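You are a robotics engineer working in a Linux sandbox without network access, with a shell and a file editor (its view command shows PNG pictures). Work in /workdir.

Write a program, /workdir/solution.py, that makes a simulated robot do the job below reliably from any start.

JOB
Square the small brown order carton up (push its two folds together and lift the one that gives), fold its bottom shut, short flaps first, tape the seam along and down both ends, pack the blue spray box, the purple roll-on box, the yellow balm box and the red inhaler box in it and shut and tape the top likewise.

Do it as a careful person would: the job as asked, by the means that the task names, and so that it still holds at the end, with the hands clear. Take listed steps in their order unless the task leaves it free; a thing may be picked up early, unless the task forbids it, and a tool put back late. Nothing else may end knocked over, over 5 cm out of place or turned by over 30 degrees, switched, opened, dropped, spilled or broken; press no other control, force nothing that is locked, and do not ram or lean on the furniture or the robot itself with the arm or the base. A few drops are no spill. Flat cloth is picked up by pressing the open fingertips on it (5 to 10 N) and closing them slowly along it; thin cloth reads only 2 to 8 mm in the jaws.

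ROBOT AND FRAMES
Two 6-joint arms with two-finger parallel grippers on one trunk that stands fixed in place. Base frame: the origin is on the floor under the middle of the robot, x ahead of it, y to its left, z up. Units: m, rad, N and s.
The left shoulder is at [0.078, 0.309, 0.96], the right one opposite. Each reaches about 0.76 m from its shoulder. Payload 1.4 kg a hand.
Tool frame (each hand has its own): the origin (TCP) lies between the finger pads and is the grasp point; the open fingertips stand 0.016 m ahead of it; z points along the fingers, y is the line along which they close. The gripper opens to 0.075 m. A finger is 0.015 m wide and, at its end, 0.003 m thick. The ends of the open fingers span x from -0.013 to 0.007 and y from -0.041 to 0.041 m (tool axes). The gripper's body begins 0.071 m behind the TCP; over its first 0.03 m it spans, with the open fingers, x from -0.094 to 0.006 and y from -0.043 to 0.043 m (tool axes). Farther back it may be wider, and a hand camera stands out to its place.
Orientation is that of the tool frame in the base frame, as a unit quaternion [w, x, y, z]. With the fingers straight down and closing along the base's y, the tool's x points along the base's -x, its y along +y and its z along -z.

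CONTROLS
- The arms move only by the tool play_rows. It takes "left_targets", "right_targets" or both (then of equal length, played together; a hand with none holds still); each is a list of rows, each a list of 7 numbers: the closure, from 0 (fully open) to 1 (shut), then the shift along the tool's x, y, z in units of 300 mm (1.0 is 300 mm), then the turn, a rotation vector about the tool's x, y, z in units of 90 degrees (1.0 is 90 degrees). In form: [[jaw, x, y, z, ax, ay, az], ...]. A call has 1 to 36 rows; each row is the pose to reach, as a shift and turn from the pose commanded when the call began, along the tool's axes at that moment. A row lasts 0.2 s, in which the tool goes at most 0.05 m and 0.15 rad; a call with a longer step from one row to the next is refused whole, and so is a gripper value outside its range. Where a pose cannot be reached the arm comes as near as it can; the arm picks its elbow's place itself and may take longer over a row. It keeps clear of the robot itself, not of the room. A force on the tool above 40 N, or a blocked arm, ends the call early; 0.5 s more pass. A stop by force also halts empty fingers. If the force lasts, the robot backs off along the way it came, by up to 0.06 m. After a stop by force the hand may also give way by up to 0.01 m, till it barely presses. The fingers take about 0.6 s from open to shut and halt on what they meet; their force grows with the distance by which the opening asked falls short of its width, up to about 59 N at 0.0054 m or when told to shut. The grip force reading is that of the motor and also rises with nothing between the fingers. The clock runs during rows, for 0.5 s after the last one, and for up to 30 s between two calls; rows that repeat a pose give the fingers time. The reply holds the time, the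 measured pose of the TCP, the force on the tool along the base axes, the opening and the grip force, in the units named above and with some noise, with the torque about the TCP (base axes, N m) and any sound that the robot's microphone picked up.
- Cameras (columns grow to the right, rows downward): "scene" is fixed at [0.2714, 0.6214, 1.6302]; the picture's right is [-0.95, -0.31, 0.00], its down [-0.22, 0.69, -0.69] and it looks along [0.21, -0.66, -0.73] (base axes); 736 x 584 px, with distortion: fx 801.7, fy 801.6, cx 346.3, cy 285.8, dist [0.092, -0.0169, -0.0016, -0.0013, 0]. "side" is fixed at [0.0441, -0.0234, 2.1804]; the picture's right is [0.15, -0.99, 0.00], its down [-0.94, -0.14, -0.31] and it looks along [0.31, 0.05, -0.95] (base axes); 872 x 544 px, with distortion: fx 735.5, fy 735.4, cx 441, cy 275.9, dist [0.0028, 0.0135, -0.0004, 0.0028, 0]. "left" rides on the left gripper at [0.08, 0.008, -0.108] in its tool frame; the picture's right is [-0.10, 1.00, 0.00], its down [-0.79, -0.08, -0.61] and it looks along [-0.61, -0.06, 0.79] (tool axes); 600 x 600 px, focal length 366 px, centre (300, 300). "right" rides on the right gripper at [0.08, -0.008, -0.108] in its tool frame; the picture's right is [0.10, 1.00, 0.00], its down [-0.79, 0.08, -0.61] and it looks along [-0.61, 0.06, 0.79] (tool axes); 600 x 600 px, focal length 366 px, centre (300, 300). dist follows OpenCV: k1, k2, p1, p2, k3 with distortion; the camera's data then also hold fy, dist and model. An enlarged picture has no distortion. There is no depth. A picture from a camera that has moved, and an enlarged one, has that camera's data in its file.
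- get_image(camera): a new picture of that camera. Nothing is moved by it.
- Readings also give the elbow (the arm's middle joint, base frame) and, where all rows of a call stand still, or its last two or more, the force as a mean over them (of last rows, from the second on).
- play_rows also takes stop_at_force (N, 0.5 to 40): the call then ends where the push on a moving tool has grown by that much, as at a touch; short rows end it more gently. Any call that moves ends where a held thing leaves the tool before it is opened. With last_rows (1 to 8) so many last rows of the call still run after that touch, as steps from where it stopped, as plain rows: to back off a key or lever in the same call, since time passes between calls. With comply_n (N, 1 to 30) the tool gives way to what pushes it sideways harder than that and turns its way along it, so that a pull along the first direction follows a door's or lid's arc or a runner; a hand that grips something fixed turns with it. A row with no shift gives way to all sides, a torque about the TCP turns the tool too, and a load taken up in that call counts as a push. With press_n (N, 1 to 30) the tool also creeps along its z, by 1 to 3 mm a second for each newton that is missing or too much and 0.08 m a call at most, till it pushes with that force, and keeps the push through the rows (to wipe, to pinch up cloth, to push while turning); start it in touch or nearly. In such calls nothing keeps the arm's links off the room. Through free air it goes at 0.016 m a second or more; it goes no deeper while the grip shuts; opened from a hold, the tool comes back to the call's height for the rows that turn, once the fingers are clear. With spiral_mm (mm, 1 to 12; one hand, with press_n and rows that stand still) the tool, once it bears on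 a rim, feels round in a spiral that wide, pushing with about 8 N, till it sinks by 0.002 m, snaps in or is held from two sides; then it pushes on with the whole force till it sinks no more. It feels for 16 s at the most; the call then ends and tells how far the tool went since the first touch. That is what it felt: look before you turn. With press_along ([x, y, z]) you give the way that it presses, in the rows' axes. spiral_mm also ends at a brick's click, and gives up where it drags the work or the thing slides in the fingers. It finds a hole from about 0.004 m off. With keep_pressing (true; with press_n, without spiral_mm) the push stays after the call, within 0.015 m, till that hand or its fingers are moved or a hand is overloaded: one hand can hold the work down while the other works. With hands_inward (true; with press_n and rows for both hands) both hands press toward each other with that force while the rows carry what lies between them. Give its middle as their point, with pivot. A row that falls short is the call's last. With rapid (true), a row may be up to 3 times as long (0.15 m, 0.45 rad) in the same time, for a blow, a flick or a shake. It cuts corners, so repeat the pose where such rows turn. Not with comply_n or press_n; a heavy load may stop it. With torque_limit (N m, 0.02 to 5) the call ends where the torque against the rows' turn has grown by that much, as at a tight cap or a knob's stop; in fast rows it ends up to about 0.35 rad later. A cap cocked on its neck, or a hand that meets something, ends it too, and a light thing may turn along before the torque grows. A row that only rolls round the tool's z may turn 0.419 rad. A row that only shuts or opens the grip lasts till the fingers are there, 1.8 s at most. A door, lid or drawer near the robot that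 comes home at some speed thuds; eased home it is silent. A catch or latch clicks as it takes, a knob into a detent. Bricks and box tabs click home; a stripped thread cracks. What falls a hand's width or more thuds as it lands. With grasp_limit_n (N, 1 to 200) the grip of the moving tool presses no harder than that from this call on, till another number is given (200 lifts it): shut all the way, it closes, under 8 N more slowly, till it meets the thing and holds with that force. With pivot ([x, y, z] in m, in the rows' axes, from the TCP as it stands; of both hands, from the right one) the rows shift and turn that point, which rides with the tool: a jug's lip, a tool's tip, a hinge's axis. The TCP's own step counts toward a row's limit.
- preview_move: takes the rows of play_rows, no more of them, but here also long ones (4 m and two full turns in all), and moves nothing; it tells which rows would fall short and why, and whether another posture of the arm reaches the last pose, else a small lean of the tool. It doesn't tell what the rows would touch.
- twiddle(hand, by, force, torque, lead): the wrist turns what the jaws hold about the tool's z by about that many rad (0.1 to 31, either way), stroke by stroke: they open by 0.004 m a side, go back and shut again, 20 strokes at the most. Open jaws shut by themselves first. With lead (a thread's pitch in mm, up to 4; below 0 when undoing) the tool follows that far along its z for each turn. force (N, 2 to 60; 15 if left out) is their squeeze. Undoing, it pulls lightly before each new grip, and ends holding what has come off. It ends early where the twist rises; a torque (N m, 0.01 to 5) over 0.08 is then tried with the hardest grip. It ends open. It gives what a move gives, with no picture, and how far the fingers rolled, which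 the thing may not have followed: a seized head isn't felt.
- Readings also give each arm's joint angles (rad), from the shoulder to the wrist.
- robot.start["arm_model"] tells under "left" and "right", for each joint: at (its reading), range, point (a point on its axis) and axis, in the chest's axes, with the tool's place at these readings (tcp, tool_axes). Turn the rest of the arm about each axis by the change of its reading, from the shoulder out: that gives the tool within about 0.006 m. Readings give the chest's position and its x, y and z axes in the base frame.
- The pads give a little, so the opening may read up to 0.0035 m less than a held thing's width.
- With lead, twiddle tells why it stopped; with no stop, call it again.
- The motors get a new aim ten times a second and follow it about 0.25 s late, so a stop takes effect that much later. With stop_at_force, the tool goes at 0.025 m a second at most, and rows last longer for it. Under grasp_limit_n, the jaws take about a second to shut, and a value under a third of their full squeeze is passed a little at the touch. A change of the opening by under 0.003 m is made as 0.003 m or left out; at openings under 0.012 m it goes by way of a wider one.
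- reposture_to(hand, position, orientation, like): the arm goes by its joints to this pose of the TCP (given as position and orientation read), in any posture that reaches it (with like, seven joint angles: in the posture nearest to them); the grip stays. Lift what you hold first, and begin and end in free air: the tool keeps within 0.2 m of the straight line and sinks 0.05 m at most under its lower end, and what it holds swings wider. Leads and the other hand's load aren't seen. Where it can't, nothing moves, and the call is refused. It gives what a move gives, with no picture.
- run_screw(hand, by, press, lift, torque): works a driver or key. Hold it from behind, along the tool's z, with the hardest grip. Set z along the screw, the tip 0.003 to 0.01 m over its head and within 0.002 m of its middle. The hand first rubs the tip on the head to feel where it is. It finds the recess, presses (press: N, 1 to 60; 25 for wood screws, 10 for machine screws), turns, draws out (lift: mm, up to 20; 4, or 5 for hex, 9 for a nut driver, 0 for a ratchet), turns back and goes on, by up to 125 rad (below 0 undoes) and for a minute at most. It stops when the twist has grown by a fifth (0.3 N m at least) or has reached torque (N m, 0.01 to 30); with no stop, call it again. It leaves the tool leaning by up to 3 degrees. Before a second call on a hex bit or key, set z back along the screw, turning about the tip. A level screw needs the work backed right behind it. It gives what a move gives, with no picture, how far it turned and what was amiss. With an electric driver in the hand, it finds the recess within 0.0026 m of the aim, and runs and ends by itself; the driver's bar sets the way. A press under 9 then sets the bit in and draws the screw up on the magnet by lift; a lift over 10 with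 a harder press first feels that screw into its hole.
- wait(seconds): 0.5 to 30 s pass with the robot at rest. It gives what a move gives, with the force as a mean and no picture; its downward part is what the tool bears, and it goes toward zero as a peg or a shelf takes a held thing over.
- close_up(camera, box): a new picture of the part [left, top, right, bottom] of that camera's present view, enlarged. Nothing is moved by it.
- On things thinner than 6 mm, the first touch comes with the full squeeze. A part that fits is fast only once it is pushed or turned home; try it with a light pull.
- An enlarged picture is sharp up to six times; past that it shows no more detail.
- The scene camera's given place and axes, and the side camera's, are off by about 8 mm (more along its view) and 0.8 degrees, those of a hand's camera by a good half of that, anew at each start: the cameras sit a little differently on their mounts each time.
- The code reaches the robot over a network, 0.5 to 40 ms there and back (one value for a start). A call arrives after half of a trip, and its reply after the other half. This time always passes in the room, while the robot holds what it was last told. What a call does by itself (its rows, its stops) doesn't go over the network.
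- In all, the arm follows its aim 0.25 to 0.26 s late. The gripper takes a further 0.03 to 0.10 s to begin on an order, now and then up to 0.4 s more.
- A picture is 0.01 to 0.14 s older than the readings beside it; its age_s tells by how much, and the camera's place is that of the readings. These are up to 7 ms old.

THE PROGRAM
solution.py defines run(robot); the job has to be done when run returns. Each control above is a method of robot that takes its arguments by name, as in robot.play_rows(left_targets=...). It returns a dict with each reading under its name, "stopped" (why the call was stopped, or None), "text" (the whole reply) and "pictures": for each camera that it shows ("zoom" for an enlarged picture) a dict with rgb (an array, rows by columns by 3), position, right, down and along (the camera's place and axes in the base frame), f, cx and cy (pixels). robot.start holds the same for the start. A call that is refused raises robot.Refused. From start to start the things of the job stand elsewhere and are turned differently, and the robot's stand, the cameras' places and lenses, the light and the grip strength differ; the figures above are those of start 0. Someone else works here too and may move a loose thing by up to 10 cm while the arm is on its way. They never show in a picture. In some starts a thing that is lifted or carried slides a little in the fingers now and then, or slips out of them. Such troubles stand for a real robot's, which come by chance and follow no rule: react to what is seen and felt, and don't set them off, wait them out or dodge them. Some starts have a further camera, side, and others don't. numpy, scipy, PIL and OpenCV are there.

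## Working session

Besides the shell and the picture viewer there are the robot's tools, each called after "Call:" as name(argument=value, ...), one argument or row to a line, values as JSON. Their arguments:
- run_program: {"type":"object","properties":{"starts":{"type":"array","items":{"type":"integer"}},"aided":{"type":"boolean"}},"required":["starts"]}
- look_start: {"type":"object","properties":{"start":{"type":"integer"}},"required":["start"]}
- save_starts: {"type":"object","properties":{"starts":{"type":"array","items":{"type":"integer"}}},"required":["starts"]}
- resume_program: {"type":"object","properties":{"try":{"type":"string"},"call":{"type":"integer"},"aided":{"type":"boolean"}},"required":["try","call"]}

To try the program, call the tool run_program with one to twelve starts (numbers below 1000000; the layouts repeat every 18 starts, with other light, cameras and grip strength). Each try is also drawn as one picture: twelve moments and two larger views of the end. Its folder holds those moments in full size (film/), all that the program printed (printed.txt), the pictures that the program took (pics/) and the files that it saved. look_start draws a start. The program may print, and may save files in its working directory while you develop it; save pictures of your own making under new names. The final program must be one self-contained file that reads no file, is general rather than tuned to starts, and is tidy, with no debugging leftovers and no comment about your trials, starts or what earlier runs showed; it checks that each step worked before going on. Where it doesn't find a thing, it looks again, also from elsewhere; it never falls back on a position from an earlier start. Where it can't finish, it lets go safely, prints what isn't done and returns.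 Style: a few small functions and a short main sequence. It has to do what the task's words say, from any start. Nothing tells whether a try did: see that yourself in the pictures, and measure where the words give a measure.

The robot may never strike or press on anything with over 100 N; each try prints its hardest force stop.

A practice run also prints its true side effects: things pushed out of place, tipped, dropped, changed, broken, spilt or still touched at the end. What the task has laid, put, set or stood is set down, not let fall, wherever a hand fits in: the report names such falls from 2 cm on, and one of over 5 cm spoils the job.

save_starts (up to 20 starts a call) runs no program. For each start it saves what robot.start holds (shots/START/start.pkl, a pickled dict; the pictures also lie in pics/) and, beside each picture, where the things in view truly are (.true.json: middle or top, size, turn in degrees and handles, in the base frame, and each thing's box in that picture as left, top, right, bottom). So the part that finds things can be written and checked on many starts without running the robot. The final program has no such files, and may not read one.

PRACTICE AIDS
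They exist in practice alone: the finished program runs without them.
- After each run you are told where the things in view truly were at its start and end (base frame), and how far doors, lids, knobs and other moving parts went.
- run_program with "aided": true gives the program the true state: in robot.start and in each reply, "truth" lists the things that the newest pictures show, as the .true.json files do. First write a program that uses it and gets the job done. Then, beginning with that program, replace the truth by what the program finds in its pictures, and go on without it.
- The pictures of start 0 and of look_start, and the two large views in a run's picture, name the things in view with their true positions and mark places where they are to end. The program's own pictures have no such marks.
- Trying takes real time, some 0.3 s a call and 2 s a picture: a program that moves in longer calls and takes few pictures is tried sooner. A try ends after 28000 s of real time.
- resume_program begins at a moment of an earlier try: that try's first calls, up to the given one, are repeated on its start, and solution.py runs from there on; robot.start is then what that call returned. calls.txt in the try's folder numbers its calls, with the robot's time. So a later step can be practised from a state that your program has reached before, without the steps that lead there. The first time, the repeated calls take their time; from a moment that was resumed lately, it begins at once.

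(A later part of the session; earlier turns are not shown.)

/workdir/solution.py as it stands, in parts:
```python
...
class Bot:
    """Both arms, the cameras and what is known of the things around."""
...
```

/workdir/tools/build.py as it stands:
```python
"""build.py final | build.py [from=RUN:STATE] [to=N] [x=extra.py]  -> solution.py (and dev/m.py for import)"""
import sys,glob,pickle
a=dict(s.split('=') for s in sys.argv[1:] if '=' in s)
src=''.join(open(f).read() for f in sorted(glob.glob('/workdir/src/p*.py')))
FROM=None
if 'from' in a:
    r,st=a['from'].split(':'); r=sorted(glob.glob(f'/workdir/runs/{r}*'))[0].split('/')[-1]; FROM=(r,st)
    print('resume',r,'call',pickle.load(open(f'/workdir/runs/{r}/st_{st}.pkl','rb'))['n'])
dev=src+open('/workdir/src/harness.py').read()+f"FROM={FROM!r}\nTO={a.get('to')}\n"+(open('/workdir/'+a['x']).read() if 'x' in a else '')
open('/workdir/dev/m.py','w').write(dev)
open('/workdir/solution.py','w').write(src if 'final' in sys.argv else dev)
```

```bash
cd /workdir && cat > x/ns.py <<'EOF'
QUIET = True
_bi = Bot.__init__
def _bi2(s, robot):
    _bi(s, robot); s.fixed.pop('side', None)
Bot.__init__ = _bi2
EOF
grep -n "start\[" src/p*.py src/harness.py | cut -c1-160; python3 tools/build.py x=x/ns.py && tail -12 solution.py | cut -c1-150
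```

```text
src/p2_arm.py:323:        self.fixed = {name: View(picture, name) for name, picture in robot.start['pictures'].items()
src/p5_boxes.py:32:    corners = np.array([start[:2]] + ([] if via is None else [via]) + [goal[:2]])
src/p5_boxes.py:34:    return np.c_[corners, start[2] + wrap(goal[2] - start[2], 180) * along / along[-1]], along[-1]
src/p5_boxes.py:47:    needed = abs(wrap(goal[2] - start[2], 180)) / TURN_RATE['carton' if name == 'carton' else 'box']
src/p5_boxes.py:210:        frames = [shifted(turned(start, start[:3, 0], roll, at(start, -size / 2 * [0, 1, 1])), 0.003 * (0 < roll < 90) * Z)
src/p5_boxes.py:246:    length = np.maximum(np.linalg.norm((goals - start)[:, :2], axis=1), np.abs(wrap(goals[:, 2] - start[2], 180)) / TURN_RATE['box'])
src/p5_boxes.py:300:    bot.places[colour][2] = start[2] + wrap(bot.places[colour][2] - start[2], 180)
src/p7_close.py:146:        spots = np.linspace(start, np.r_[goal[:2], start[2] + wrap(goal[2] - start[2])], 3)
src/harness.py:77:        off = [np.linalg.norm(a.reading('position') - robot.start[a.name + '_position']) for a in bot.arms]
        if CONTRASTS: print('  %d tape' % bot.robot.n, len(CONTRASTS) // 11, (np.reshape(CONTRASTS, (-1, 11)).max(0) * 100).astype(int))
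        for v in SEEN[-2 - len(bot.fixed):][:2]: cv2.imwrite('my_tape%d_%s.jpg' % (bot.seams, v.camera), v.rgb[..., ::-1].clip(0, 255).astype(np.uint8
def _fc(bot): print('  %d found carton' % bot.robot.n, bot.places['carton'], 'lying' * bot.lying, 'fold %.0f' % bot.fold, bot.flaps.round(0), flaps())
after('find_carton', _fc)
mark('tape_far_half'); mark('fold_flaps'); mark('lower_box')
FROM=None
TO=None
QUIET = True
_bi = Bot.__init__
def _bi2(s, robot):
    _bi(s, robot); s.fixed.pop('side', None)
Bot.__init__ = _bi2
```

Call:
run_program(
  starts=[18,20,23,25,29],
  aided=true,
)

```text
start 18: the program ran to its end; ended at 1715 s after 998 calls; force stops 0; side effects: order carton is still touched; order carton front top is still touched; picture: runs/136_start18/film.png
truly, at the start (base frame, m): small brown order carton middle [0.51, -0.21, 0.742], turned -100.0 degrees; blue spray box middle [0.511, 0.221, 0.781], turned 3.0 degrees; small brown order carton inside top [0.464, -0.201, 0.818], turned -100.0 degrees; purple roll-on box middle [0.575, 0.15, 0.781], turned -5.0 degrees; yellow balm box middle [0.497, 0.081, 0.781], turned 6.0 degrees; red inhaler box middle [0.504, -0.012, 0.757], turned 0.0 degrees; small brown order carton left bottom flap middle [0.428, -0.169, 0.748], turned to 0.0 degrees (shut 90.0, open 0.0); small brown order carton front bottom flap middle [0.42, -0.194, 0.742], turned to 0.0 degrees (shut 90.0, open 0.0); small brown order carton back bottom flap middle [0.393, -0.341, 0.751], turned to 0.0 degrees (shut 90.0, open 0.0); small brown order carton left wall middle [0.514, -0.185, 0.748], turned to 2.0 degrees (shut 90.0, open 0.0); small brown order carton back wall middle [0.483, -0.357, 0.751],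 turned to 178.0 degrees (shut 90.0, open 0.0); small brown order carton left top flap middle [0.601, -0.201, 0.748], turned to 0.0 degrees (shut 90.0, open 0.0); small brown order carton front top flap middle [0.6, -0.226, 0.742], turned to 0.0 degrees (shut 90.0, open 0.0); small brown order carton back top flap middle [0.573, -0.374, 0.751], turned to 0.0 degrees (shut 90.0, open 0.0)
truly, at the end (base frame, m): small brown order carton middle [0.519, -0.167, 0.795], turned -65.0 degrees; blue spray box middle [0.485, -0.265, 0.789], turned 26.0 degrees; small brown order carton inside top [0.449, -0.2, 0.748], turned -65.0 degrees; purple roll-on box middle [0.421, -0.132, 0.789], turned 23.0 degrees; yellow balm box middle [0.435, -0.168, 0.788], turned 24.0 degrees; red inhaler box middle [0.453, -0.203, 0.82], turned -134.0 degrees; small brown order carton front top flap middle [0.497, -0.177, 0.878], turned to 39.3 degrees (shut 90.0, open 0.0); small brown order carton right top flap middle [0.477, -0.257, 0.847], turned to 86.2 degrees (shut 90.0, open 0.0); small brown order carton left top flap middle [0.422, -0.142, 0.848], turned to 85.5 degrees (shut 90.0, open 0.0); small brown order carton right wall middle [0.492, -0.292, 0.795], turned to 90.2 degrees (shut 90.0, open 0.0); small brown order carton front bottom flap middle [0.484, -0.183, 0.742], turned to 89.8 degrees (shut 90.0, open 0.0); small brown order carton back top flap middle [0.379, -0.232, 0.887], turned to -0.6 degrees (shut 90.0, open 0.0); small brown order carton left wall middle [0.406, -0.107, 0.795], turned to 90.2 degrees (shut 90.0, open 0.0); small brown order carton left bottom flap middle [0.421, -0.142, 0.746], turned to 89.7 degrees (shut 90.0, open 0.0); small brown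 order carton back bottom flap middle [0.413, -0.216, 0.742], turned to 89.6 degrees (shut 90.0, open 0.0); small brown order carton back wall middle [0.379, -0.232, 0.796], turned to 89.8 degrees (shut 90.0, open 0.0)
truly, parts that move: small brown order carton left bottom flap turns from 90 (shut) to 0 (open) degrees: 0 at the start, 0 to 103.6 on the way, 89.7 at the end; small brown order carton front bottom flap turns from 90 (shut) to 0 (open) degrees: 0 at the start, -1.2 to 90.3 on the way, 89.8 at the end; small brown order carton back bottom flap turns from 90 (shut) to 0 (open) degrees: 0 at the start, -2.1 to 90.3 on the way, 89.6 at the end; small brown order carton left wall turns from 90 (shut) to 0 (open) degrees: 2 at the start, 2 to 135 on the way, 90.2 at the end; small brown order carton back wall turns from 90 (shut) to 0 (open) degrees: 178 at the start, 45 to 178 on the way, 89.8 at the end; small brown order carton left top flap turns from 90 (shut) to 0 (open) degrees: 0 at the start, 0 to 100.2 on the way, 85.5 at the end; small brown order carton front top flap turns from 90 (shut) to 0 (open) degrees: 0 at the start, -3.1 to 58 on the way, 39.3 at the end; small brown order carton back top flap turns from 90 (shut) to 0 (open) degrees: 0 at the start, -8.1 to 1.8 on the way, -0.6 at the end
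!! call 855 shut_and_tape:2390 fold_flaps:2156 drag_carton:1984 approach:1893 track_carton:1884
Trouble: the carton is not as it should be
!! call 938 shut_and_tape:2390 fold_flaps:2161 press_near_flap:2137 roll_long_flap:2080 approach:1893 track_carton:1884
Trouble: the carton is not as it should be
!! call 998 shut_and_tape:2390 fold_flaps:2161 press_near_flap:2137 roll_long_flap:2080 approach:1893 track_carton:1884
Trouble: the carton is not as it should be
FAILED at call 998 run:2694 Trouble('gave up')

start 20: the program ran to its end; ended at 127 s after 79 calls; force stops 0; side effects: none; picture: runs/136_start20/film.png
truly, at the start (base frame, m): small brown order carton middle [0.425, -0.182, 0.742], turned -71.0 degrees; blue spray box middle [0.386, 0.194, 0.757], turned 170.0 degrees; small brown order carton inside top [0.38, -0.197, 0.818], turned -71.0 degrees; purple roll-on box middle [0.464, -0.002, 0.757], turned -177.0 degrees; yellow balm box middle [0.469, 0.087, 0.757], turned -176.0 degrees; red inhaler box middle [0.302, 0.03, 0.757], turned 37.0 degrees; small brown order carton left bottom flap middle [0.334, -0.186, 0.748], turned to 0.0 degrees (shut 90.0, open 0.0); small brown order carton front bottom flap middle [0.338, -0.211, 0.742], turned to 0.0 degrees (shut 90.0, open 0.0); small brown order carton left wall middle [0.416, -0.158, 0.748], turned to 2.0 degrees (shut 90.0, open 0.0); small brown order carton back bottom flap middle [0.387, -0.353, 0.751], turned to 0.0 degrees (shut 90.0, open 0.0); small brown order carton left top flap middle [0.499, -0.13, 0.748], turned to 0.0 degrees (shut 90.0, open 0.0); small brown order carton back wall middle [0.473, -0.324, 0.751], turned to 178.0 degrees (shut 90.0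, open 0.0); small brown order carton front top flap middle [0.511, -0.152, 0.742], turned to 0.0 degrees (shut 90.0, open 0.0); small brown order carton right bottom flap middle [0.398, -0.376, 0.744], turned to -0.0 degrees (shut 90.0, open 0.0); small brown order carton right wall middle [0.481, -0.348, 0.744], turned to 2.0 degrees (shut 90.0, open 0.0); small brown order carton back top flap middle [0.559, -0.294, 0.751], turned to 0.0 degrees (shut 90.0, open 0.0)
truly, at the end (base frame, m): small brown order carton middle [0.425, -0.182, 0.742], turned -71.0 degrees; blue spray box middle [0.386, 0.194, 0.757], turned 170.0 degrees; purple roll-on box middle [0.464, -0.002, 0.757], turned -177.0 degrees; yellow balm box middle [0.469, 0.087, 0.757], turned -176.0 degrees; red inhaler box middle [0.302, 0.03, 0.757], turned 37.0 degrees; brown gift tray middle [0.5, 0.45, 0.755], turned -90.0 degrees; red tape gun middle [0.449, -0.571, 0.769], turned 10.0 degrees; small brown order carton back bottom flap middle [0.387, -0.353, 0.751], turned to 0.0 degrees (shut 90.0, open 0.0); small brown order carton right bottom flap middle [0.398, -0.376, 0.744], turned to -0.0 degrees (shut 90.0, open 0.0)
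truly, parts that move: small brown order carton left bottom flap turns from 90 (shut) to 0 (open) degrees: 0 at the start, 0 to 0 on the way, 0 at the end; small brown order carton front bottom flap turns from 90 (shut) to 0 (open) degrees: 0 at the start, 0 to 0 on the way, 0 at the end; small brown order carton left wall turns from 90 (shut) to 0 (open) degrees: 2 at the start, 2 to 2 on the way, 2 at the end; small brown order carton back bottom flap turns from 90 (shut) to 0 (open) degrees: 0 at the start, 0 to 0 on the way, 0 at the end; small brown order carton left top flap turns from 90 (shut) to 0 (open) degrees: 0 at the start, 0 to 0 on the way, 0 at the end; small brown order carton back wall turns from 90 (shut) to 0 (open) degrees: 178 at the start, 178 to 178 on the way, 178 at the end; small brown order carton front top flap turns from 90 (shut) to 0 (open) degrees: 0 at the start, 0 to 0 on the way, 0 at the end; small brown order carton right bottom flap turns from 90 (shut) to 0 (open) degrees: -0 at the start, -0 to -0 on the way, -0 at the end
!! call 21 calibrate:1057
Trouble: the left camera saw too little of the carton
!! call 51 calibrate:1057
Trouble: the left camera saw too little of the carton
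!! call 79 calibrate:1057
Trouble: the left camera saw too little of the carton
FAILED at call 79 run:2694 Trouble('gave up')

start 23: the program ran to its end; ended at 2292 s after 1321 calls; force stops 1, the hardest at 40 N; side effects: none; picture: runs/136_start23/film.png
truly, at the start (base frame, m): small brown order carton middle [0.41, -0.115, 0.742], turned -90.0 degrees; blue spray box middle [0.401, 0.316, 0.757], turned -85.0 degrees; small brown order carton inside top [0.363, -0.115, 0.818], turned -90.0 degrees; purple roll-on box middle [0.379, 0.197, 0.781], turned 0.0 degrees; yellow balm box middle [0.437, 0.1, 0.757], turned 107.0 degrees; red inhaler box middle [0.293, 0.035, 0.757], turned 3.0 degrees; small brown order carton left bottom flap middle [0.323, -0.09, 0.748], turned to 0.0 degrees (shut 90.0, open 0.0); small brown order carton front bottom flap middle [0.319, -0.115, 0.742], turned to 0.0 degrees (shut 90.0, open 0.0); small brown order carton left wall middle [0.41, -0.09, 0.748], turned to 2.0 degrees (shut 90.0, open 0.0); small brown order carton back bottom flap middle [0.319, -0.265, 0.751], turned to 0.0 degrees (shut 90.0, open 0.0); small brown order carton back wall middle [0.41, -0.265, 0.751], turned to 178.0 degrees (shut 90.0, open 0.0); small brown order carton right bottom flap middle [0.323, -0.29, 0.744], turned to -0.0 degrees (shut 90.0, open 0.0); small brown order carton left top flap middle [0.497, -0.09, 0.748], turned to 0.0 degrees (shut 90.0, open 0.0); small brown order carton right wall middle [0.41, -0.29, 0.744], turned to 2.0 degrees (shut 90.0, open 0.0); small brown order carton front top flap middle [0.501, -0.115, 0.742], turned to 0.0 degrees (shut 90.0, open 0.0); small brown order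 carton back top flap middle [0.501, -0.265, 0.751], turned to 0.0 degrees (shut 90.0, open 0.0)
truly, at the end (base frame, m): small brown order carton middle [0.478, -0.107, 0.795], turned -49.0 degrees; blue spray box middle [0.445, -0.188, 0.788], turned -139.0 degrees; purple roll-on box middle [0.401, -0.134, 0.788], turned 40.0 degrees; yellow balm box middle [0.471, -0.219, 0.788], turned -138.0 degrees; red inhaler box middle [0.373, -0.102, 0.788], turned 40.0 degrees; red tape gun middle [0.449, -0.524, 0.769], turned 9.0 degrees
truly, parts that move: small brown order carton left bottom flap turns from 90 (shut) to 0 (open) degrees: 0 at the start, 0 to 108.7 on the way, 89.7 at the end; small brown order carton front bottom flap turns from 90 (shut) to 0 (open) degrees: 0 at the start, -0.7 to 90.3 on the way, 90 at the end; small brown order carton left wall turns from 90 (shut) to 0 (open) degrees: 2 at the start, 2 to 135 on the way, 87.4 at the end; small brown order carton back bottom flap turns from 90 (shut) to 0 (open) degrees: 0 at the start, -2 to 90.3 on the way, 90 at the end; small brown order carton back wall turns from 90 (shut) to 0 (open) degrees: 178 at the start, 45 to 178 on the way, 92.6 at the end; small brown order carton right bottom flap turns from 90 (shut) to 0 (open) degrees: -0 at the start, -0 to 97.6 on the way, 89.7 at the end; small brown order carton left top flap turns from 90 (shut) to 0 (open) degrees: 0 at the start, -0.2 to 100.2 on the way, 90 at the end; small brown order carton right wall turns from 90 (shut) to 0 (open) degrees: 2 at the start, 2 to 135 on the way, 87.4 at the end
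!! call 388 square_carton:1808 push_folds:1765 push:1761 send:496 take:506
Trouble: a move ended early: stopped in row 4 (left hand): the force on the tool passed its limit at 40 N (the readings are from after the stop); the 
!! call 666 shut_and_tape:2393 tape_far_half:2349 roll:2292 send:496 take:506
Trouble: a move ended early: out of reach
!! call 1151 shut_and_tape:2390 fold_flaps:2161 press_near_flap:2148
Trouble: the long flaps are not both held down

start 25: the program ran to its end; ended at 955 s after 607 calls; force stops 3, the hardest at 40 N; side effects: none; picture: runs/136_start25/film.png
truly, at the start (base frame, m): small brown order carton middle [0.409, -0.214, 0.742], turned -117.0 degrees; blue spray box middle [0.337, 0.266, 0.757], turned -126.0 degrees; small brown order carton inside top [0.367, -0.192, 0.818], turned -117.0 degrees; purple roll-on box middle [0.43, 0.162, 0.757], turned -11.0 degrees; yellow balm box middle [0.491, 0.012, 0.757], turned -78.0 degrees; red inhaler box middle [0.409, 0.048, 0.781], turned -91.0 degrees; small brown order carton left bottom flap middle [0.343, -0.152, 0.748], turned to 0.0 degrees (shut 90.0, open 0.0); small brown order carton front bottom flap middle [0.328, -0.172, 0.742], turned to 0.0 degrees (shut 90.0, open 0.0); small brown order carton left wall middle [0.42, -0.192, 0.748], turned to 2.0 degrees (shut 90.0, open 0.0); small brown order carton back bottom flap middle [0.259, -0.305, 0.751], turned to 0.0 degrees (shut 90.0, open 0.0); small brown order carton back wall middle [0.34, -0.347, 0.751], turned to 178.0 degrees (shut 90.0, open 0.0); small brown order carton left top flap middle [0.498, -0.232, 0.748], turned to 0.0 degrees (shut 90.0, open 0.0); small brown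 order carton front top flap middle [0.49, -0.256, 0.742], turned to 0.0 degrees (shut 90.0, open 0.0); small brown order carton back top flap middle [0.421, -0.389, 0.751], turned to 0.0 degrees (shut 90.0, open 0.0); carton leaflet middle [0.644, 0.065, 0.873], turned -90.0 degrees
truly, at the end (base frame, m): small brown order carton middle [0.376, -0.153, 0.742], turned -103.0 degrees; blue spray box middle [0.634, -0.233, 0.781], turned -180.0 degrees; small brown order carton inside top [0.33, -0.143, 0.818], turned -103.0 degrees; purple roll-on box middle [0.635, -0.305, 0.781], turned 180.0 degrees; yellow balm box middle [0.635, -0.375, 0.781], turned -180.0 degrees; red inhaler box middle [0.636, -0.448, 0.781], turned 180.0 degrees; small brown order carton right wall middle [0.336, -0.324, 0.744], turned to 2.0 degrees (shut 90.0, open 0.0); small brown order carton back wall middle [0.342, -0.299, 0.751], turned to 178.0 degrees (shut 90.0, open 0.0); small brown order carton left wall middle [0.382, -0.129, 0.748], turned to 2.0 degrees (shut 90.0, open 0.0); small brown order carton right bottom flap middle [0.251, -0.304, 0.744], turned to 0.0 degrees (shut 90.0, open 0.0); small brown order carton right top flap middle [0.421, -0.344, 0.744], turned to 0.0 degrees (shut 90.0, open 0.0); small brown order carton back bottom flap middle [0.253, -0.278, 0.751], turned to 0.0 degrees (shut 90.0, open 0.0); small brown order carton back top flap middle [0.431, -0.32, 0.751], turned to 0.0 degrees (shut 90.0, open 0.0); small brown order carton left bottom flap middle [0.297, -0.109, 0.748], turned to 0.0 degrees (shut 90.0, open 0.0); small brown order carton left top flap middle [0.467, -0.149, 0.748], turned to 0.0 degrees (shut 90.0, open 0.0); small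 brown order carton front bottom flap middle [0.287, -0.132, 0.742], turned to 0.2 degrees (shut 90.0, open 0.0)
truly, parts that move: small brown order carton left bottom flap turns from 90 (shut) to 0 (open) degrees: 0 at the start, 0 to 0 on the way, 0 at the end; small brown order carton front bottom flap turns from 90 (shut) to 0 (open) degrees: 0 at the start, 0 to 0.2 on the way, 0.2 at the end; small brown order carton left wall turns from 90 (shut) to 0 (open) degrees: 2 at the start, 2 to 2 on the way, 2 at the end; small brown order carton back bottom flap turns from 90 (shut) to 0 (open) degrees: 0 at the start, 0 to 0 on the way, 0 at the end; small brown order carton back wall turns from 90 (shut) to 0 (open) degrees: 178 at the start, 178 to 178 on the way, 178 at the end; small brown order carton left top flap turns from 90 (shut) to 0 (open) degrees: 0 at the start, 0 to 0 on the way, 0 at the end; small brown order carton front top flap turns from 90 (shut) to 0 (open) degrees: 0 at the start, 0 to 0.1 on the way, 0.1 at the end; small brown order carton back top flap turns from 90 (shut) to 0 (open) degrees: 0 at the start, 0 to 0 on the way, 0 at the end
!! call 411 square_carton:1808 push_folds:1765 push:1761 send:496 take:506
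Trouble: a move ended early: stopped in row 3 (left hand): the force on the tool passed its limit at 40 N (the readings are from after the stop); the 
!! call 479 square_carton:1808 push_folds:1765 push:1761 send:496 take:506
Trouble: a move ended early: stopped in row 4 (left hand): the force on the tool passed its limit at 40 N (the readings are from after the stop); the 
!! call 607 square_carton:1808 push_folds:1765 push:1761 send:496 take:506
Trouble: a move ended early: stopped in row 4 (left hand): the force on the tool passed its limit at 40 N (the readings are from after the stop); the 
FAILED at call 607 run:2694 Trouble('gave up')

start 29: the program ran to its end; ended at 952 s after 566 calls; force stops 0; side effects: order carton right is still touched; order carton back bottom is still touched; order carton right bottom is still touched; picture: runs/136_start29/film.png
truly, at the start (base frame, m): small brown order carton middle [0.378, -0.242, 0.742], turned -85.0 degrees; blue spray box middle [0.4, 0.143, 0.757], turned -76.0 degrees; small brown order carton inside top [0.332, -0.246, 0.818], turned -85.0 degrees; purple roll-on box middle [0.525, 0.06, 0.757], turned 71.0 degrees; yellow balm box middle [0.32, -0.016, 0.757], turned -87.0 degrees; red inhaler box middle [0.419, -0.032, 0.757], turned 83.0 degrees; small brown order carton left wall middle [0.376, -0.217, 0.748], turned to 2.0 degrees (shut 90.0, open 0.0); small brown order carton left bottom flap middle [0.289, -0.224, 0.748], turned to 0.0 degrees (shut 90.0, open 0.0); small brown order carton front bottom flap middle [0.287, -0.25, 0.742], turned to 0.0 degrees (shut 90.0, open 0.0); small brown order carton left top flap middle [0.464, -0.21, 0.748], turned to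 0.0 degrees (shut 90.0, open 0.0); small brown order carton front top flap middle [0.469, -0.235, 0.742], turned to 0.0 degrees (shut 90.0, open 0.0); small brown order carton back wall middle [0.391, -0.392, 0.751], turned to 178.0 degrees (shut 90.0, open 0.0); small brown order carton back bottom flap middle [0.3, -0.399, 0.751], turned to 0.0 degrees (shut 90.0, open 0.0); brown gift tray middle [0.55, 0.4, 0.755], turned -90.0 degrees; small brown order carton back top flap middle [0.482, -0.384, 0.751], turned to 0.0 degrees (shut 90.0, open 0.0); carton leaflet middle [0.694, 0.015, 0.873], turned -90.0 degrees
truly, at the end (base frame, m): 
truly, parts that move: small brown order carton left wall turns from 90 (shut) to 0 (open) degrees: 2 at the start, 2 to 2 on the way, 2 at the end; small brown order carton left bottom flap turns from 90 (shut) to 0 (open) degrees: 0 at the start, 0 to 0 on the way, 0 at the end; small brown order carton front bottom flap turns from 90 (shut) to 0 (open) degrees: 0 at the start, 0 to 0.1 on the way, 0.1 at the end; small brown order carton left top flap turns from 90 (shut) to 0 (open) degrees: 0 at the start, 0 to 0 on the way, 0 at the end; small brown order carton front top flap turns from 90 (shut) to 0 (open) degrees: 0 at the start, 0 to 0.1 on the way, 0.1 at the end; small brown order carton back wall turns from 90 (shut) to 0 (open) degrees: 178 at the start, 178 to 178 on the way, 178 at the end; small brown order carton back bottom flap turns from 90 (shut) to 0 (open) degrees: 0 at the start, 0 to 0 on the way, 0 at the end; small brown order carton back top flap turns from 90 (shut) to 0 (open) degrees: 0 at the start, 0 to 0 on the way, 0 at the end
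!! call 391 shut_and_tape:2390 fold_flaps:2160 press_far_flap:2111 roll_long_flap:2080 approach:1893 track_carton:1884
Trouble: the carton is not as it should be
!! call 476 shut_and_tape:2390 fold_flaps:2160 press_far_flap:2111 roll_long_flap:2080 approach:1893 track_carton:1884
Trouble: the carton is not as it should be
!! call 566 shut_and_tape:2390 fold_flaps:2160 press_far_flap:2111 roll_long_flap:2080 approach:1893 track_carton:1884
Trouble: the carton is not as it should be
FAILED at call 566 run:2694 Trouble('gave up')
```

```bash
cd /workdir; for s in 18 20 23 25 29; do echo "--- $s"; head -12 runs/136_start$s/log.txt | cut -c1-210; done; echo; for s in 19 40 34 26; do echo "--- $s"; head -9 runs/135_start$s/log.txt | cut -c1-210; done
```

```text
--- 18
  carton err [-5.857 -3.384 -0.421]
  fixed ['scene'] offs [ 0.1  0.7 -0.8  1.2 -0.2 -2.9] [-0.5 -0.   0.3  4.  -0.3 -4.1]
== 1 get its bearings: call 39 t=77 real 41 cpu 5
  table [ 0.369 -0.216  0.5  ]
  blue[-5 -2 -0]   purple[-5 -3 0]   yellow[-6 -3 -0]   red[-5 -3 0]   leaflet[-3 -5 -0]   gun[-5 -5 0] 
== 2 find the things: call 56 t=116 real 36 cpu 12
  carton err [-7.377 -3.327 -0.485]
  fixed ['scene'] offs [ 0.1  0.6 -0.8  1.  -0.2 -3. ] [-0.5 -0.   0.3  4.  -0.3 -4.1]
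== 3 slide the carton aside: call 74 t=150 real 17 cpu 1
  96 carry_box right yellow [ 0.721 -0.382  0.288]  17s
  117 carry_box left purple [0.443 0.075 0.418]  15s
  140 carry_box right purple [ 0.713 -0.308  0.661]  17s
--- 20
!! call 21 calibrate:1057
Trouble: the left camera saw too little of the carton
!! call 51 calibrate:1057
Trouble: the left camera saw too little of the carton
!! call 79 calibrate:1057
Trouble: the left camera saw too little of the carton
FAILED at call 79 run:2694 Trouble('gave up')
== state fail call 79 t=127
--- 23
  carton err [-7.351  0.385  0.178]
  fixed ['scene'] offs [-0.3  1.2  0.1  3.5  0.2  0.8] [-0.2 -0.   0.   1.7 -0.2 -1.8]
== 1 get its bearings: call 39 t=83 real 43 cpu 4
  table [ 0.22  -0.157  0.   ]
  blue[-11 2 0]   purple[-9 0 1]   yellow[-8 1 0]   red[-9 -1 0]   gun[-3 -0 0]   leaflet[-10 -1 0] 
== 2 find the things: call 57 t=127 real 37 cpu 15
  carton err [-6.011 -0.252  0.551]
  fixed ['scene'] offs [-0.3  1.2  0.   3.6  0.1  0.9] [-0.1 -0.   0.   1.7 -0.2 -1.8]
== 3 slide the carton aside: call 75 t=164 real 16 cpu 1
  97 carry_box right purple [ 0.636 -0.398  0.277]  17s
  120 tumble yellow [  0.484   0.121 109.576]  16s
  140 carry_box left yellow [  0.388   0.103 150.385]  14s
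--- 25
  carton err [ 2.609 -4.097 -0.743]
  fixed ['scene'] offs [-0.2  0.9  0.  -2.3 -2.2 -1. ] [ 0.   0.7  0.2 -0.9  1.3 -1.2]
== 1 get its bearings: call 40 t=82 real 43 cpu 5
  table [ 0.228 -0.212  0.   ]
  blue[6 -2 -1]   purple[6 -4 -1]   yellow[5 -4 -1]   red[6 -3 -0]   leaflet[5 -5 -0]   gun[2 -5 -0] 
== 2 find the things: call 56 t=121 real 34 cpu 12
  carton err [ 2.951 -3.768 -0.595]
  fixed ['scene'] offs [-0.2  1.  -0.  -2.3 -2.3 -0.7] [ 0.1  0.7  0.2 -0.9  1.3 -1.2]
== 3 slide the carton aside: call 172 t=259 real 72 cpu 5
  202 carry_box right red [  0.638  -0.451 179.947]  31s
  220 slide_box left yellow [  0.383  -0.009 -88.59 ] flat 11s
  243 tumble yellow [  0.319  -0.009 -88.849]  15s
--- 29
  carton err [-5.603 -1.424 -0.417]
  fixed ['scene'] offs [-0.3  0.7 -0.1  2.1 -2.  -0.9] [0.  0.2 0.5 0.4 0.6 1.8]
== 1 get its bearings: call 39 t=84 real 44 cpu 5
  table [ 0.265 -0.262  0.   ]
  blue[-6 -1 -1]   purple[-5 -1 0]   yellow[-5 -1 -0]   red[-6 -1 0]   leaflet[-5 -5 -0]   gun[-5 -4 1] 
== 2 find the things: call 57 t=129 real 39 cpu 13
  carton err [-6.296 -2.212  0.052]
  fixed ['scene'] offs [-0.3  0.8 -0.3  2.  -2.  -0.6] [0.  0.2 0.5 0.4 0.6 1.8]
== 3 slide the carton aside: call 74 t=161 real 14 cpu 1
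  94 slide_box left red [ 0.419 -0.082 88.922] flat 13s
  117 tumble red [ 0.484 -0.084 92.836]  16s
  139 carry_box right red [ 0.643 -0.432  0.613]  17s

--- 19
  carton err [ 0.372 -1.521  0.077]
  fixed ['scene', 'side'] offs [-0.1  1.5 -0.1 -1.9 -0.3 -1.3] [ 0.4  0.5  0.4  0.3  1.4 -0.9]
== 1 get its bearings: call 41 t=82 real 59 cpu 8
  table [ 0.325 -0.26   0.   ]
  blue[0 1 0]   purple[-0 1 -0]   yellow[0 1 -0]   red[0 0 -0]   leaflet[-3 -4 -0]   gun[0 -2 -0] 
== 2 find the things: call 58 t=123 real 70 cpu 20
  carton err [-1.314 -0.237  0.172]
  fixed ['scene', 'side'] offs [ 0.1  1.7 -0.1 -1.9 -0.2 -1.1] [ 0.4  0.5  0.4  0.3  1.4 -0.9]
== 3 slide the carton aside: call 78 t=164 real 22 cpu 2
--- 40
  carton err [2.774 2.439 0.154]
  fixed ['scene', 'side'] offs [ 0.   0.5  0.3  0.2  0.1 -0.6] [-0.2  0.6  0.2 -2.3 -0.6  3. ]
== 1 get its bearings: call 42 t=86 real 60 cpu 7
  table [ 0.328 -0.155  0.   ]
  blue[0 3 0]   purple[1 3 0]   yellow[2 3 -0]   red[1 2 0]   leaflet[-4 4 0]   gun[4 1 0] 
== 2 find the things: call 62 t=135 real 61 cpu 17
  carton err [ 1.077  1.292 -0.064]
  fixed ['scene', 'side'] offs [ 0.1  1.  -0.1  0.2 -0.1 -0.4] [-0.1  0.6  0.2 -2.3 -0.6  3. ]
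== 3 slide the carton aside: call 82 t=174 real 21 cpu 2
--- 34
  carton err [-3.439  2.726 -0.439]
  fixed ['scene', 'side'] offs [ 0.4  0.3 -0.1 -0.1  1.  -1.8] [-0.1  0.   0.3  2.7 -0.2  1.3]
== 1 get its bearings: call 40 t=82 real 59 cpu 8
  table [ 0.27  -0.205  0.   ]
  blue[-2 3 -0]   purple[-2 3 1]   yellow[-3 3 0]   red[-2 3 0]   leaflet[-2 2 -0]   gun[-3 2 0] 
== 2 find the things: call 59 t=128 real 63 cpu 19
  carton err [-2.326  3.017  0.093]
  fixed ['scene', 'side'] offs [ 0.5  0.3 -0.2 -0.1  1.  -1.7] [-0.1  0.   0.3  2.7 -0.2  1.3]
== 3 slide the carton aside: call 81 t=171 real 22 cpu 2
--- 26
  carton err [-12.59   -3.124  -0.086]
  fixed ['scene', 'side'] offs [ 0.2  0.4  0.   5.1 -0.8  3.1] [ 0.3 -0.4  0.7  1.5  1.2  1. ]
== 1 get its bearings: call 41 t=82 real 61 cpu 8
  table [  0.176  -0.136 -45.   ]
  blue[-10 -3 -1]   purple[-11 -2 0]   yellow[-11 -3 0]   red[21 3 1]   leaflet[-10 -5 -0]   gun[-14 -4 -0] 
== 2 find the things: call 58 t=124 real 68 cpu 19
  carton err [-11.296  -2.87    0.51 ]
  fixed ['scene', 'side'] offs [ 0.4  0.3  0.2  5.2 -0.9  3.5] [ 0.3 -0.4  0.7  1.5  1.2  1. ]
== 3 slide the carton aside: call 144 t=231 real 70 cpu 7
```

```bash
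cd /workdir && sed -n 118,385p src/p4_things.py
```

```text
    postures = viewpoints(arm, target, **limits)
    check(len(postures), 'the %s arm has no place to look from' % arm.name)
    cost = np.linalg.norm((postures - arm.aim) * [2, 2, 2, 1, 1, 0.7], axis=1)
    if unlike is not None:
        eyes = (arm.tool(postures) @ arm.mount)[:, :3, 3]
        cost -= 15 * np.linalg.norm(eyes - unlike.place[:3, 3], axis=1).clip(0, 0.2)
    arm.travel(arm.tool(postures[cost.argmin()]))
    return arm.bot.look(arm)


def varied(postures, start, count):
    """Some postures that differ much from each other, in an order that is quick to go through."""
    chosen, tour = [postures[np.abs(postures - start).max(1).argmin()]], [start]
    while len(chosen) < count:
        nearest = np.linalg.norm((postures[:, None] - chosen) * [2, 1.5, 1.5, 1, 1, 0.7], axis=2).min(1)
        chosen.append(postures[nearest.argmax()])
    while chosen:
        tour.append(chosen.pop(np.abs(np.array(chosen) - tour[-1]).max(1).argmin()))
    return tour[1:]


def balance_colours(bot, view, spot):
    """Learns a camera's colour cast from the card."""
    patch = np.random.default_rng(0).uniform(-0.1, 0.1, (200, 3)) * [1, 1, 0]
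    points = at(on_table(spot, 0.009), patch)
    if view.shows(points).sum() > 20:
        tint = np.median(view.sample(view.rgb, view.project(points[view.shows(points)])), axis=0) / CARD_COLOUR
        bot.tints[view.camera] = np.clip(bot.tints.get(view.camera, 1) * tint / tint.mean(), 0.85, 1.15)


def fingertip_pixels(arm, views):
    """Where the open fingers end in a hand's pictures: they are what stays dark in all of them."""
    brightest, pixels = np.max([view.rgb.max(-1) for view in views], 0), []
    for column, row in views[0].project(FINGERTIPS, arm.lens).round().astype(int) - 50:
        window = brightest[row:row + 100, column:column + 100]
        light = np.median(window[:20])
        dark = cv2.morphologyEx(ramp(window, 0.7 * light, 0.55 * light), cv2.MORPH_OPEN, np.ones((3, 3)))
        widths = dark.sum(1)
        top = np.argmax(widths > 3)
        check(top > 0, 'the fingertips are not clearly seen')
        pixels.append((column + np.average(np.arange(100), weights=dark[top:top + 4].sum(0)),
                       row + top - (widths[top] - 3) / (widths[top] - widths[top - 1])))
    return np.array(pixels)


def fingertip_equations(bot, arm, views):
    """What the fingertips in a hand's pictures tell of the errors, linearised."""
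    def pixels(errors):
        return views[0].project(FINGERTIPS, arm.fixtures(errors[18 * bot.arms.index(arm):][:18])[1]).ravel() / 1.5

    rates = np.column_stack([pixels(bot.errors + step) - pixels(bot.errors) for step in 1e-5 * np.eye(48)]) / 1e-5
    return rates, fingertip_pixels(arm, views).ravel() / 1.5 - pixels(bot.errors) + rates @ bot.errors


def find_flat_carton(bot, views):
    score, spot = locate(views, ('brown',), FLAT_CARTON)
    check(score > 0.4, 'the flat carton is not in sight')
    spot[2] = wrap(spot[2] + 90, 180) - 90
    return Fit(bot, lying_carton, spot, [0.02, 0.02, 5], views, ('brown',), 0.03).x


def put_flat_carton(bot, spot):
    bot.places['carton'], bot.obstacles['carton'] = spot, block_on_table(spot, FLAT_CARTON)


def sight(bot, view, shape, reach):
    """Whether a view shows the shape well; the calibration learns from it if so."""
    fit = Fit(bot, lambda _: shape, [], [], [view], ('brown',), reach)
    if fit.quality > 0.5 and fit.support > 60:
        fit.teach()
        return True


def settle_calibration(bot, spot, views, equations):
    """Weighs all views of the carton and the fingertips together; gives the carton's spot."""
    rates, seen = (np.concatenate(part) for part in zip(*equations))
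    covariance = np.linalg.inv(rates.T @ rates + np.diag(ERROR_SPREAD ** -2))
    bot.root = np.linalg.cholesky(covariance)
    pull = np.linalg.solve(bot.root, covariance @ rates.T @ seen - bot.errors)
    fit = Fit(bot, lying_carton, spot, [0.03, 0.03, 5], views, ('brown',), 0.008, pull=pull)
    check(np.mean(np.array(fit.hits) < 0.4 * np.array(fit.totals)) < 0.2, 'the views of the carton do not agree')
    fit.teach()
    return fit.x


def calibrate(bot):
    """Looks at the flat carton from many postures to learn the errors of arms and cameras."""
    bot.obstacles = {'unknown': blocks((pose([0.5, 0, TABLE]), (1, 2, 0.2)), (pose([0.8, 0, 1]), (0.45, 2, 0.6)))}
    bot.errors, bot.root = 0 * bot.errors, np.diag(ERROR_SPREAD)
    bot.learn(0 * bot.errors, np.eye(len(bot.errors)))
    rest(*bot.arms)
    spot = find_flat_carton(bot, bot.look_fixed())
    middle, shape, equations = np.r_[spot[:2], TABLE], lying_carton(spot), []
    views = [view for view in bot.look_fixed(middle, 0.25) if sight(bot, view, shape, 0.035)]
    for arm in bot.arms:
        own = []
        for q in many_viewpoints(arm, middle, 8):
            arm.travel(arm.tool(q), OPEN)
            view = bot.look(arm)
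            own += [view] if sight(bot, view, shape, 0.025 if len(own) > 1 else 0.07) else []
        check(len(own) > 4, 'the %s camera saw too little of the carton' % arm.name)
        equations.append(fingertip_equations(bot, arm, own))
        views += own
        rest(arm)
    put_flat_carton(bot, settle_calibration(bot, spot, views, equations))
    for view in {view.camera: view for view in views}.values():
        balance_colours(bot, view, bot.places['carton'])


def rectangle_round(cells):
    """The rectangle round points along whose sides most of them lie: its spot and size, short side first."""
    def flush(heading):
        local = cells @ turn(Z, heading)[:2, :2]
        return (np.minimum(local - local.min(0), local.max(0) - local) < 0.012).sum() * (np.diff(np.ptp(local, axis=0))[0] > 0)

    heading = max(np.arange(-90, 90, 0.5), key=flush)
    R = turn(Z, heading)[:2, :2]
    return np.r_[R @ ((cells @ R).min(0) + (cells @ R).max(0)) / 2, heading], np.ptp(cells @ R, axis=0)


def cells_in(grid, spot, size):
    return (np.abs(at(inverse(on_table(spot)), grid.points)[..., :2]) < np.array(size) / 2).all(-1)


def find_table(bot, views):
    """The table's frame has its origin in the middle of the front edge and x pointing inward."""
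    grid = Map()
    green = cv2.morphologyEx(np.uint8(grid.colour(views, ('green',), [0]) > 0.45), cv2.MORPH_OPEN, np.ones((5, 5)))
    score, rough = grid.search(green, TABLE_TOP, range(-90, 90, 2))
    check(score > 0.15, 'the table is not in sight')
    middle, size = rectangle_round(grid.points[(green > 0) & cells_in(grid, rough, TABLE_TOP + 0.04)][:, :2])
    check(np.abs(size - TABLE_TOP).max() < 0.05, 'the edges of the table are not clearly seen')
    bot.table = on_table(middle) @ pose(-TABLE_TOP[0] / 2 * X)
    bot.obstacles['table'] = blocks((on_table(middle, -0.1), (TABLE_TOP[0] + 0.01, 2.5, 0.2)))
    card = grid.colour(views, ('white',), [0]) - 3 * grid.colour(views, ('green',), [0])
    _, spot = grid.search(card * cells_in(grid, middle, TABLE_TOP), LEAFLET, [middle[2]])
    bot.places['leaflet'] = Fit(bot, leaflet_shape, spot, [0.02, 0.02, 3], views, ('white',), 0.03).x
    bot.obstacles['leaflet'] = joined([leaflet_shape(bot.places['leaflet']),
                                       block_on_table(bot.places['leaflet'], LEAFLET[:2] + (0.02,))])
    bot.obstacles['wall'] = blocks((bot.table @ pose((TABLE_TOP[0] + 0.1) * X), (0.2, 2.5, 2)))


def others_than(bot, *names):
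    return joined([shape for name, shape in bot.obstacles.items() if name not in names + ('table', 'wall', 'unknown')])


@contextlib.contextmanager
def supposing(bot, **shapes):
    known, bot.obstacles = bot.obstacles, bot.obstacles | shapes
    try:
        yield
    finally:
        bot.obstacles = known


def gun_candidates(views, near):
    """Rough spots of the tape gun: the orange roll's place, and the red handle's way from there."""
    grid = Map() if near is None else Map(near[:2], (0.3, 0.3))
    roll = grid.cover(grid.colour(views, ('orange', 'red'), [0.01, 0.03, 0.05]), (0.09, 0.09), 0)
    roll = np.minimum(roll, 3 * grid.cover(grid.colour(views, ('orange',), [0.01, 0.03, 0.05]), (0.09, 0.09), 0))
    middle = grid.points.reshape(-1, 3)[roll.argmax()]
    spots = [np.r_[(middle - turn(Z, heading) @ ROLL)[:2], heading] for heading in range(-180, 180, 4)]
    handle = HANDLE + np.linspace(-0.06, 0.06, 13)[:, None] * X
    red = np.array([[np.prod(view.share(at(on_table(spot, GUN_LEVEL), handle), 'red')) for view in views] for spot in spots])
    best = red.sum(1).argmax()
    return [spots[best]] * bool(roll.max() > 0.35 and red[best].max() > 4) + [near] * (near is not None)


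def find_gun(bot, views, near=None):
    fits = [Fit(bot, lambda s: gun_shape(on_table(s, GUN_LEVEL)), spot, [0.02, 0.02, 10], views, ('orange', 'red'), 0.015)
            for spot in gun_candidates(views, near)]
    fits = [fit for fit in fits if fit.support > 30 and fit.quality > 0.6 and (fit.doubt < [0.003, 0.003, 2]).all()]
    check(fits, 'the tape gun is not clearly seen')
    spot = max(fits, key=lambda fit: fit.support * fit.quality).x
    bot.places['gun'], bot.obstacles['gun'] = spot, gun_bulk(on_table(spot, GUN_LEVEL))


def search_gun(bot, views, near=None):
    """Finds the tape gun in the views, or else in new ones."""
    for slopes in ((45, 85), (30, 60)):
        with contextlib.suppress(Trouble):
            return find_gun(bot, views, near)
        target = at(bot.table, [0.2, 0.15 - TABLE_TOP[1] / 2, 0]) if near is None else on_table(near)[:3, 3]
        views = [look_at(bot.right, target, distances=(0.3, 0.5), slopes=slopes)] + bot.look_fixed()
    find_gun(bot, views)


def box_candidates(bot, colour, views):
    """Rough spots where the views show a box of this colour on the table, standing or flat."""
    grid = Map()
    allowed = cells_in(grid, spot_of(bot.table @ pose((TABLE_TOP[0] / 2 - 0.02) * X)), TABLE_TOP + [0.04, 0.08])
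    allowed &= gap_to_shape(np.insert(grid.points + (TABLE + GUN_LEVEL) * Z, 3, 0, -1)[:, :, None], bot.obstacles['gun']) > 0.01
    for flat in (False, True):
        size = box_size(flat)
        heights = size[2] * np.array([0.2, 0.5, 0.9])
        values = (grid.colour(views, (colour,), heights) - grid.colour(views, ('green',), heights)) * allowed
        score, spot = grid.search(values, size)
        if score > 0.15:
            yield spot, flat


def fit_box(bot, colour, spot, flat, views, reach):
    return Fit(bot, lambda s: box_shape(s, flat), spot, [reach, reach, 800 * reach], views, (colour, 'white'), reach,
               others_than(bot, colour))


def accept_box(bot, colour, fit, flat, least):
    if fit.quality > least and fit.support > 40 and (fit.doubt < [0.003, 0.003, 2]).all():
        put_box(bot, colour, fit.x, flat)
        if fit.quality > 0.6:
            fit.teach()
        return True


def find_box(bot, colour, views):
    """Whether the views show the box clearly anywhere on the table."""
    fits = [(fit_box(bot, colour, spot, flat, views, 0.018), flat) for spot, flat in box_candidates(bot, colour, views)]
    return fits and accept_box(bot, colour, *max(fits, key=lambda found: found[0].quality), 0.45)


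def put_box(bot, colour, spot, flat):
    bot.places[colour], bot.flat[colour], bot.obstacles[colour] = spot, flat, box_shape(spot, flat)


def look_round(bot, target, slopes):
    """Two close views of target by the nearer arm, which keeps above all boxes, and the fixed views."""
    arm = min(bot.arms, key=lambda a: np.linalg.norm(a.shoulder - target))
    with supposing(bot, unknown=bot.obstacles.get('unknown', blocks((bot.table, (2, 2, 0.18))))):
        views = [look_at(arm, target, distances=(0.25, 0.45), slopes=slopes)]
        views.append(look_at(arm, target, views[0], distances=(0.25, 0.45), slopes=slopes))
        rest(*bot.arms)
    return views + bot.look_fixed()


def search_box(bot, colour, views):
    """Finds a box in the views, or else in new ones."""
    for slopes in ((45, 85), (30, 60), (65, 88), None):
        if find_box(bot, colour, views):
            return
        check(slopes, 'the %s box is not to be found' % colour)
        spots = [spot for spot, _ in box_candidates(bot, colour, views)] + [bot.places.get(colour, [0.45, 0.1])]
        views = look_round(bot, np.r_[spots[0][:2], TABLE + 0.03], slopes)


def track_box(bot, colour, *arms):
    """Looks at a box where it should be, and farther afield if it is not there."""
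    spot, flat = bot.places[colour], bot.flat[colour]
    views = [bot.look(arm) for arm in arms] + bot.look_fixed(on_table(spot, 0.03)[:3, 3])
    if not accept_box(bot, colour, fit_box(bot, colour, spot, flat, views, 0.012), flat, 0.55):
        search_box(bot, colour, views)


def survey(bot):
    """Finds the table, the leaflet, the tape gun and the boxes."""
    carton, views = on_table(bot.places['carton']), bot.look_fixed()
    for arm in bot.arms:
        target = np.r_[0.9 * bot.places['carton'][0], carton[1, 3] - 0.33 * arm.side, TABLE]
        for q in varied(viewpoints(arm, target, (0.33, 0.45), (45, 85)), arm.aim, 3 - arm.side):
            arm.travel(arm.tool(q))
            views.append(bot.look(arm))
        rest(arm)
    find_table(bot, views)
    search_gun(bot, views)
    for colour in [colour for colour in BOXES if not find_box(bot, colour, views)]:
        search_box(bot, colour, views)
    del bot.obstacles['unknown']
```

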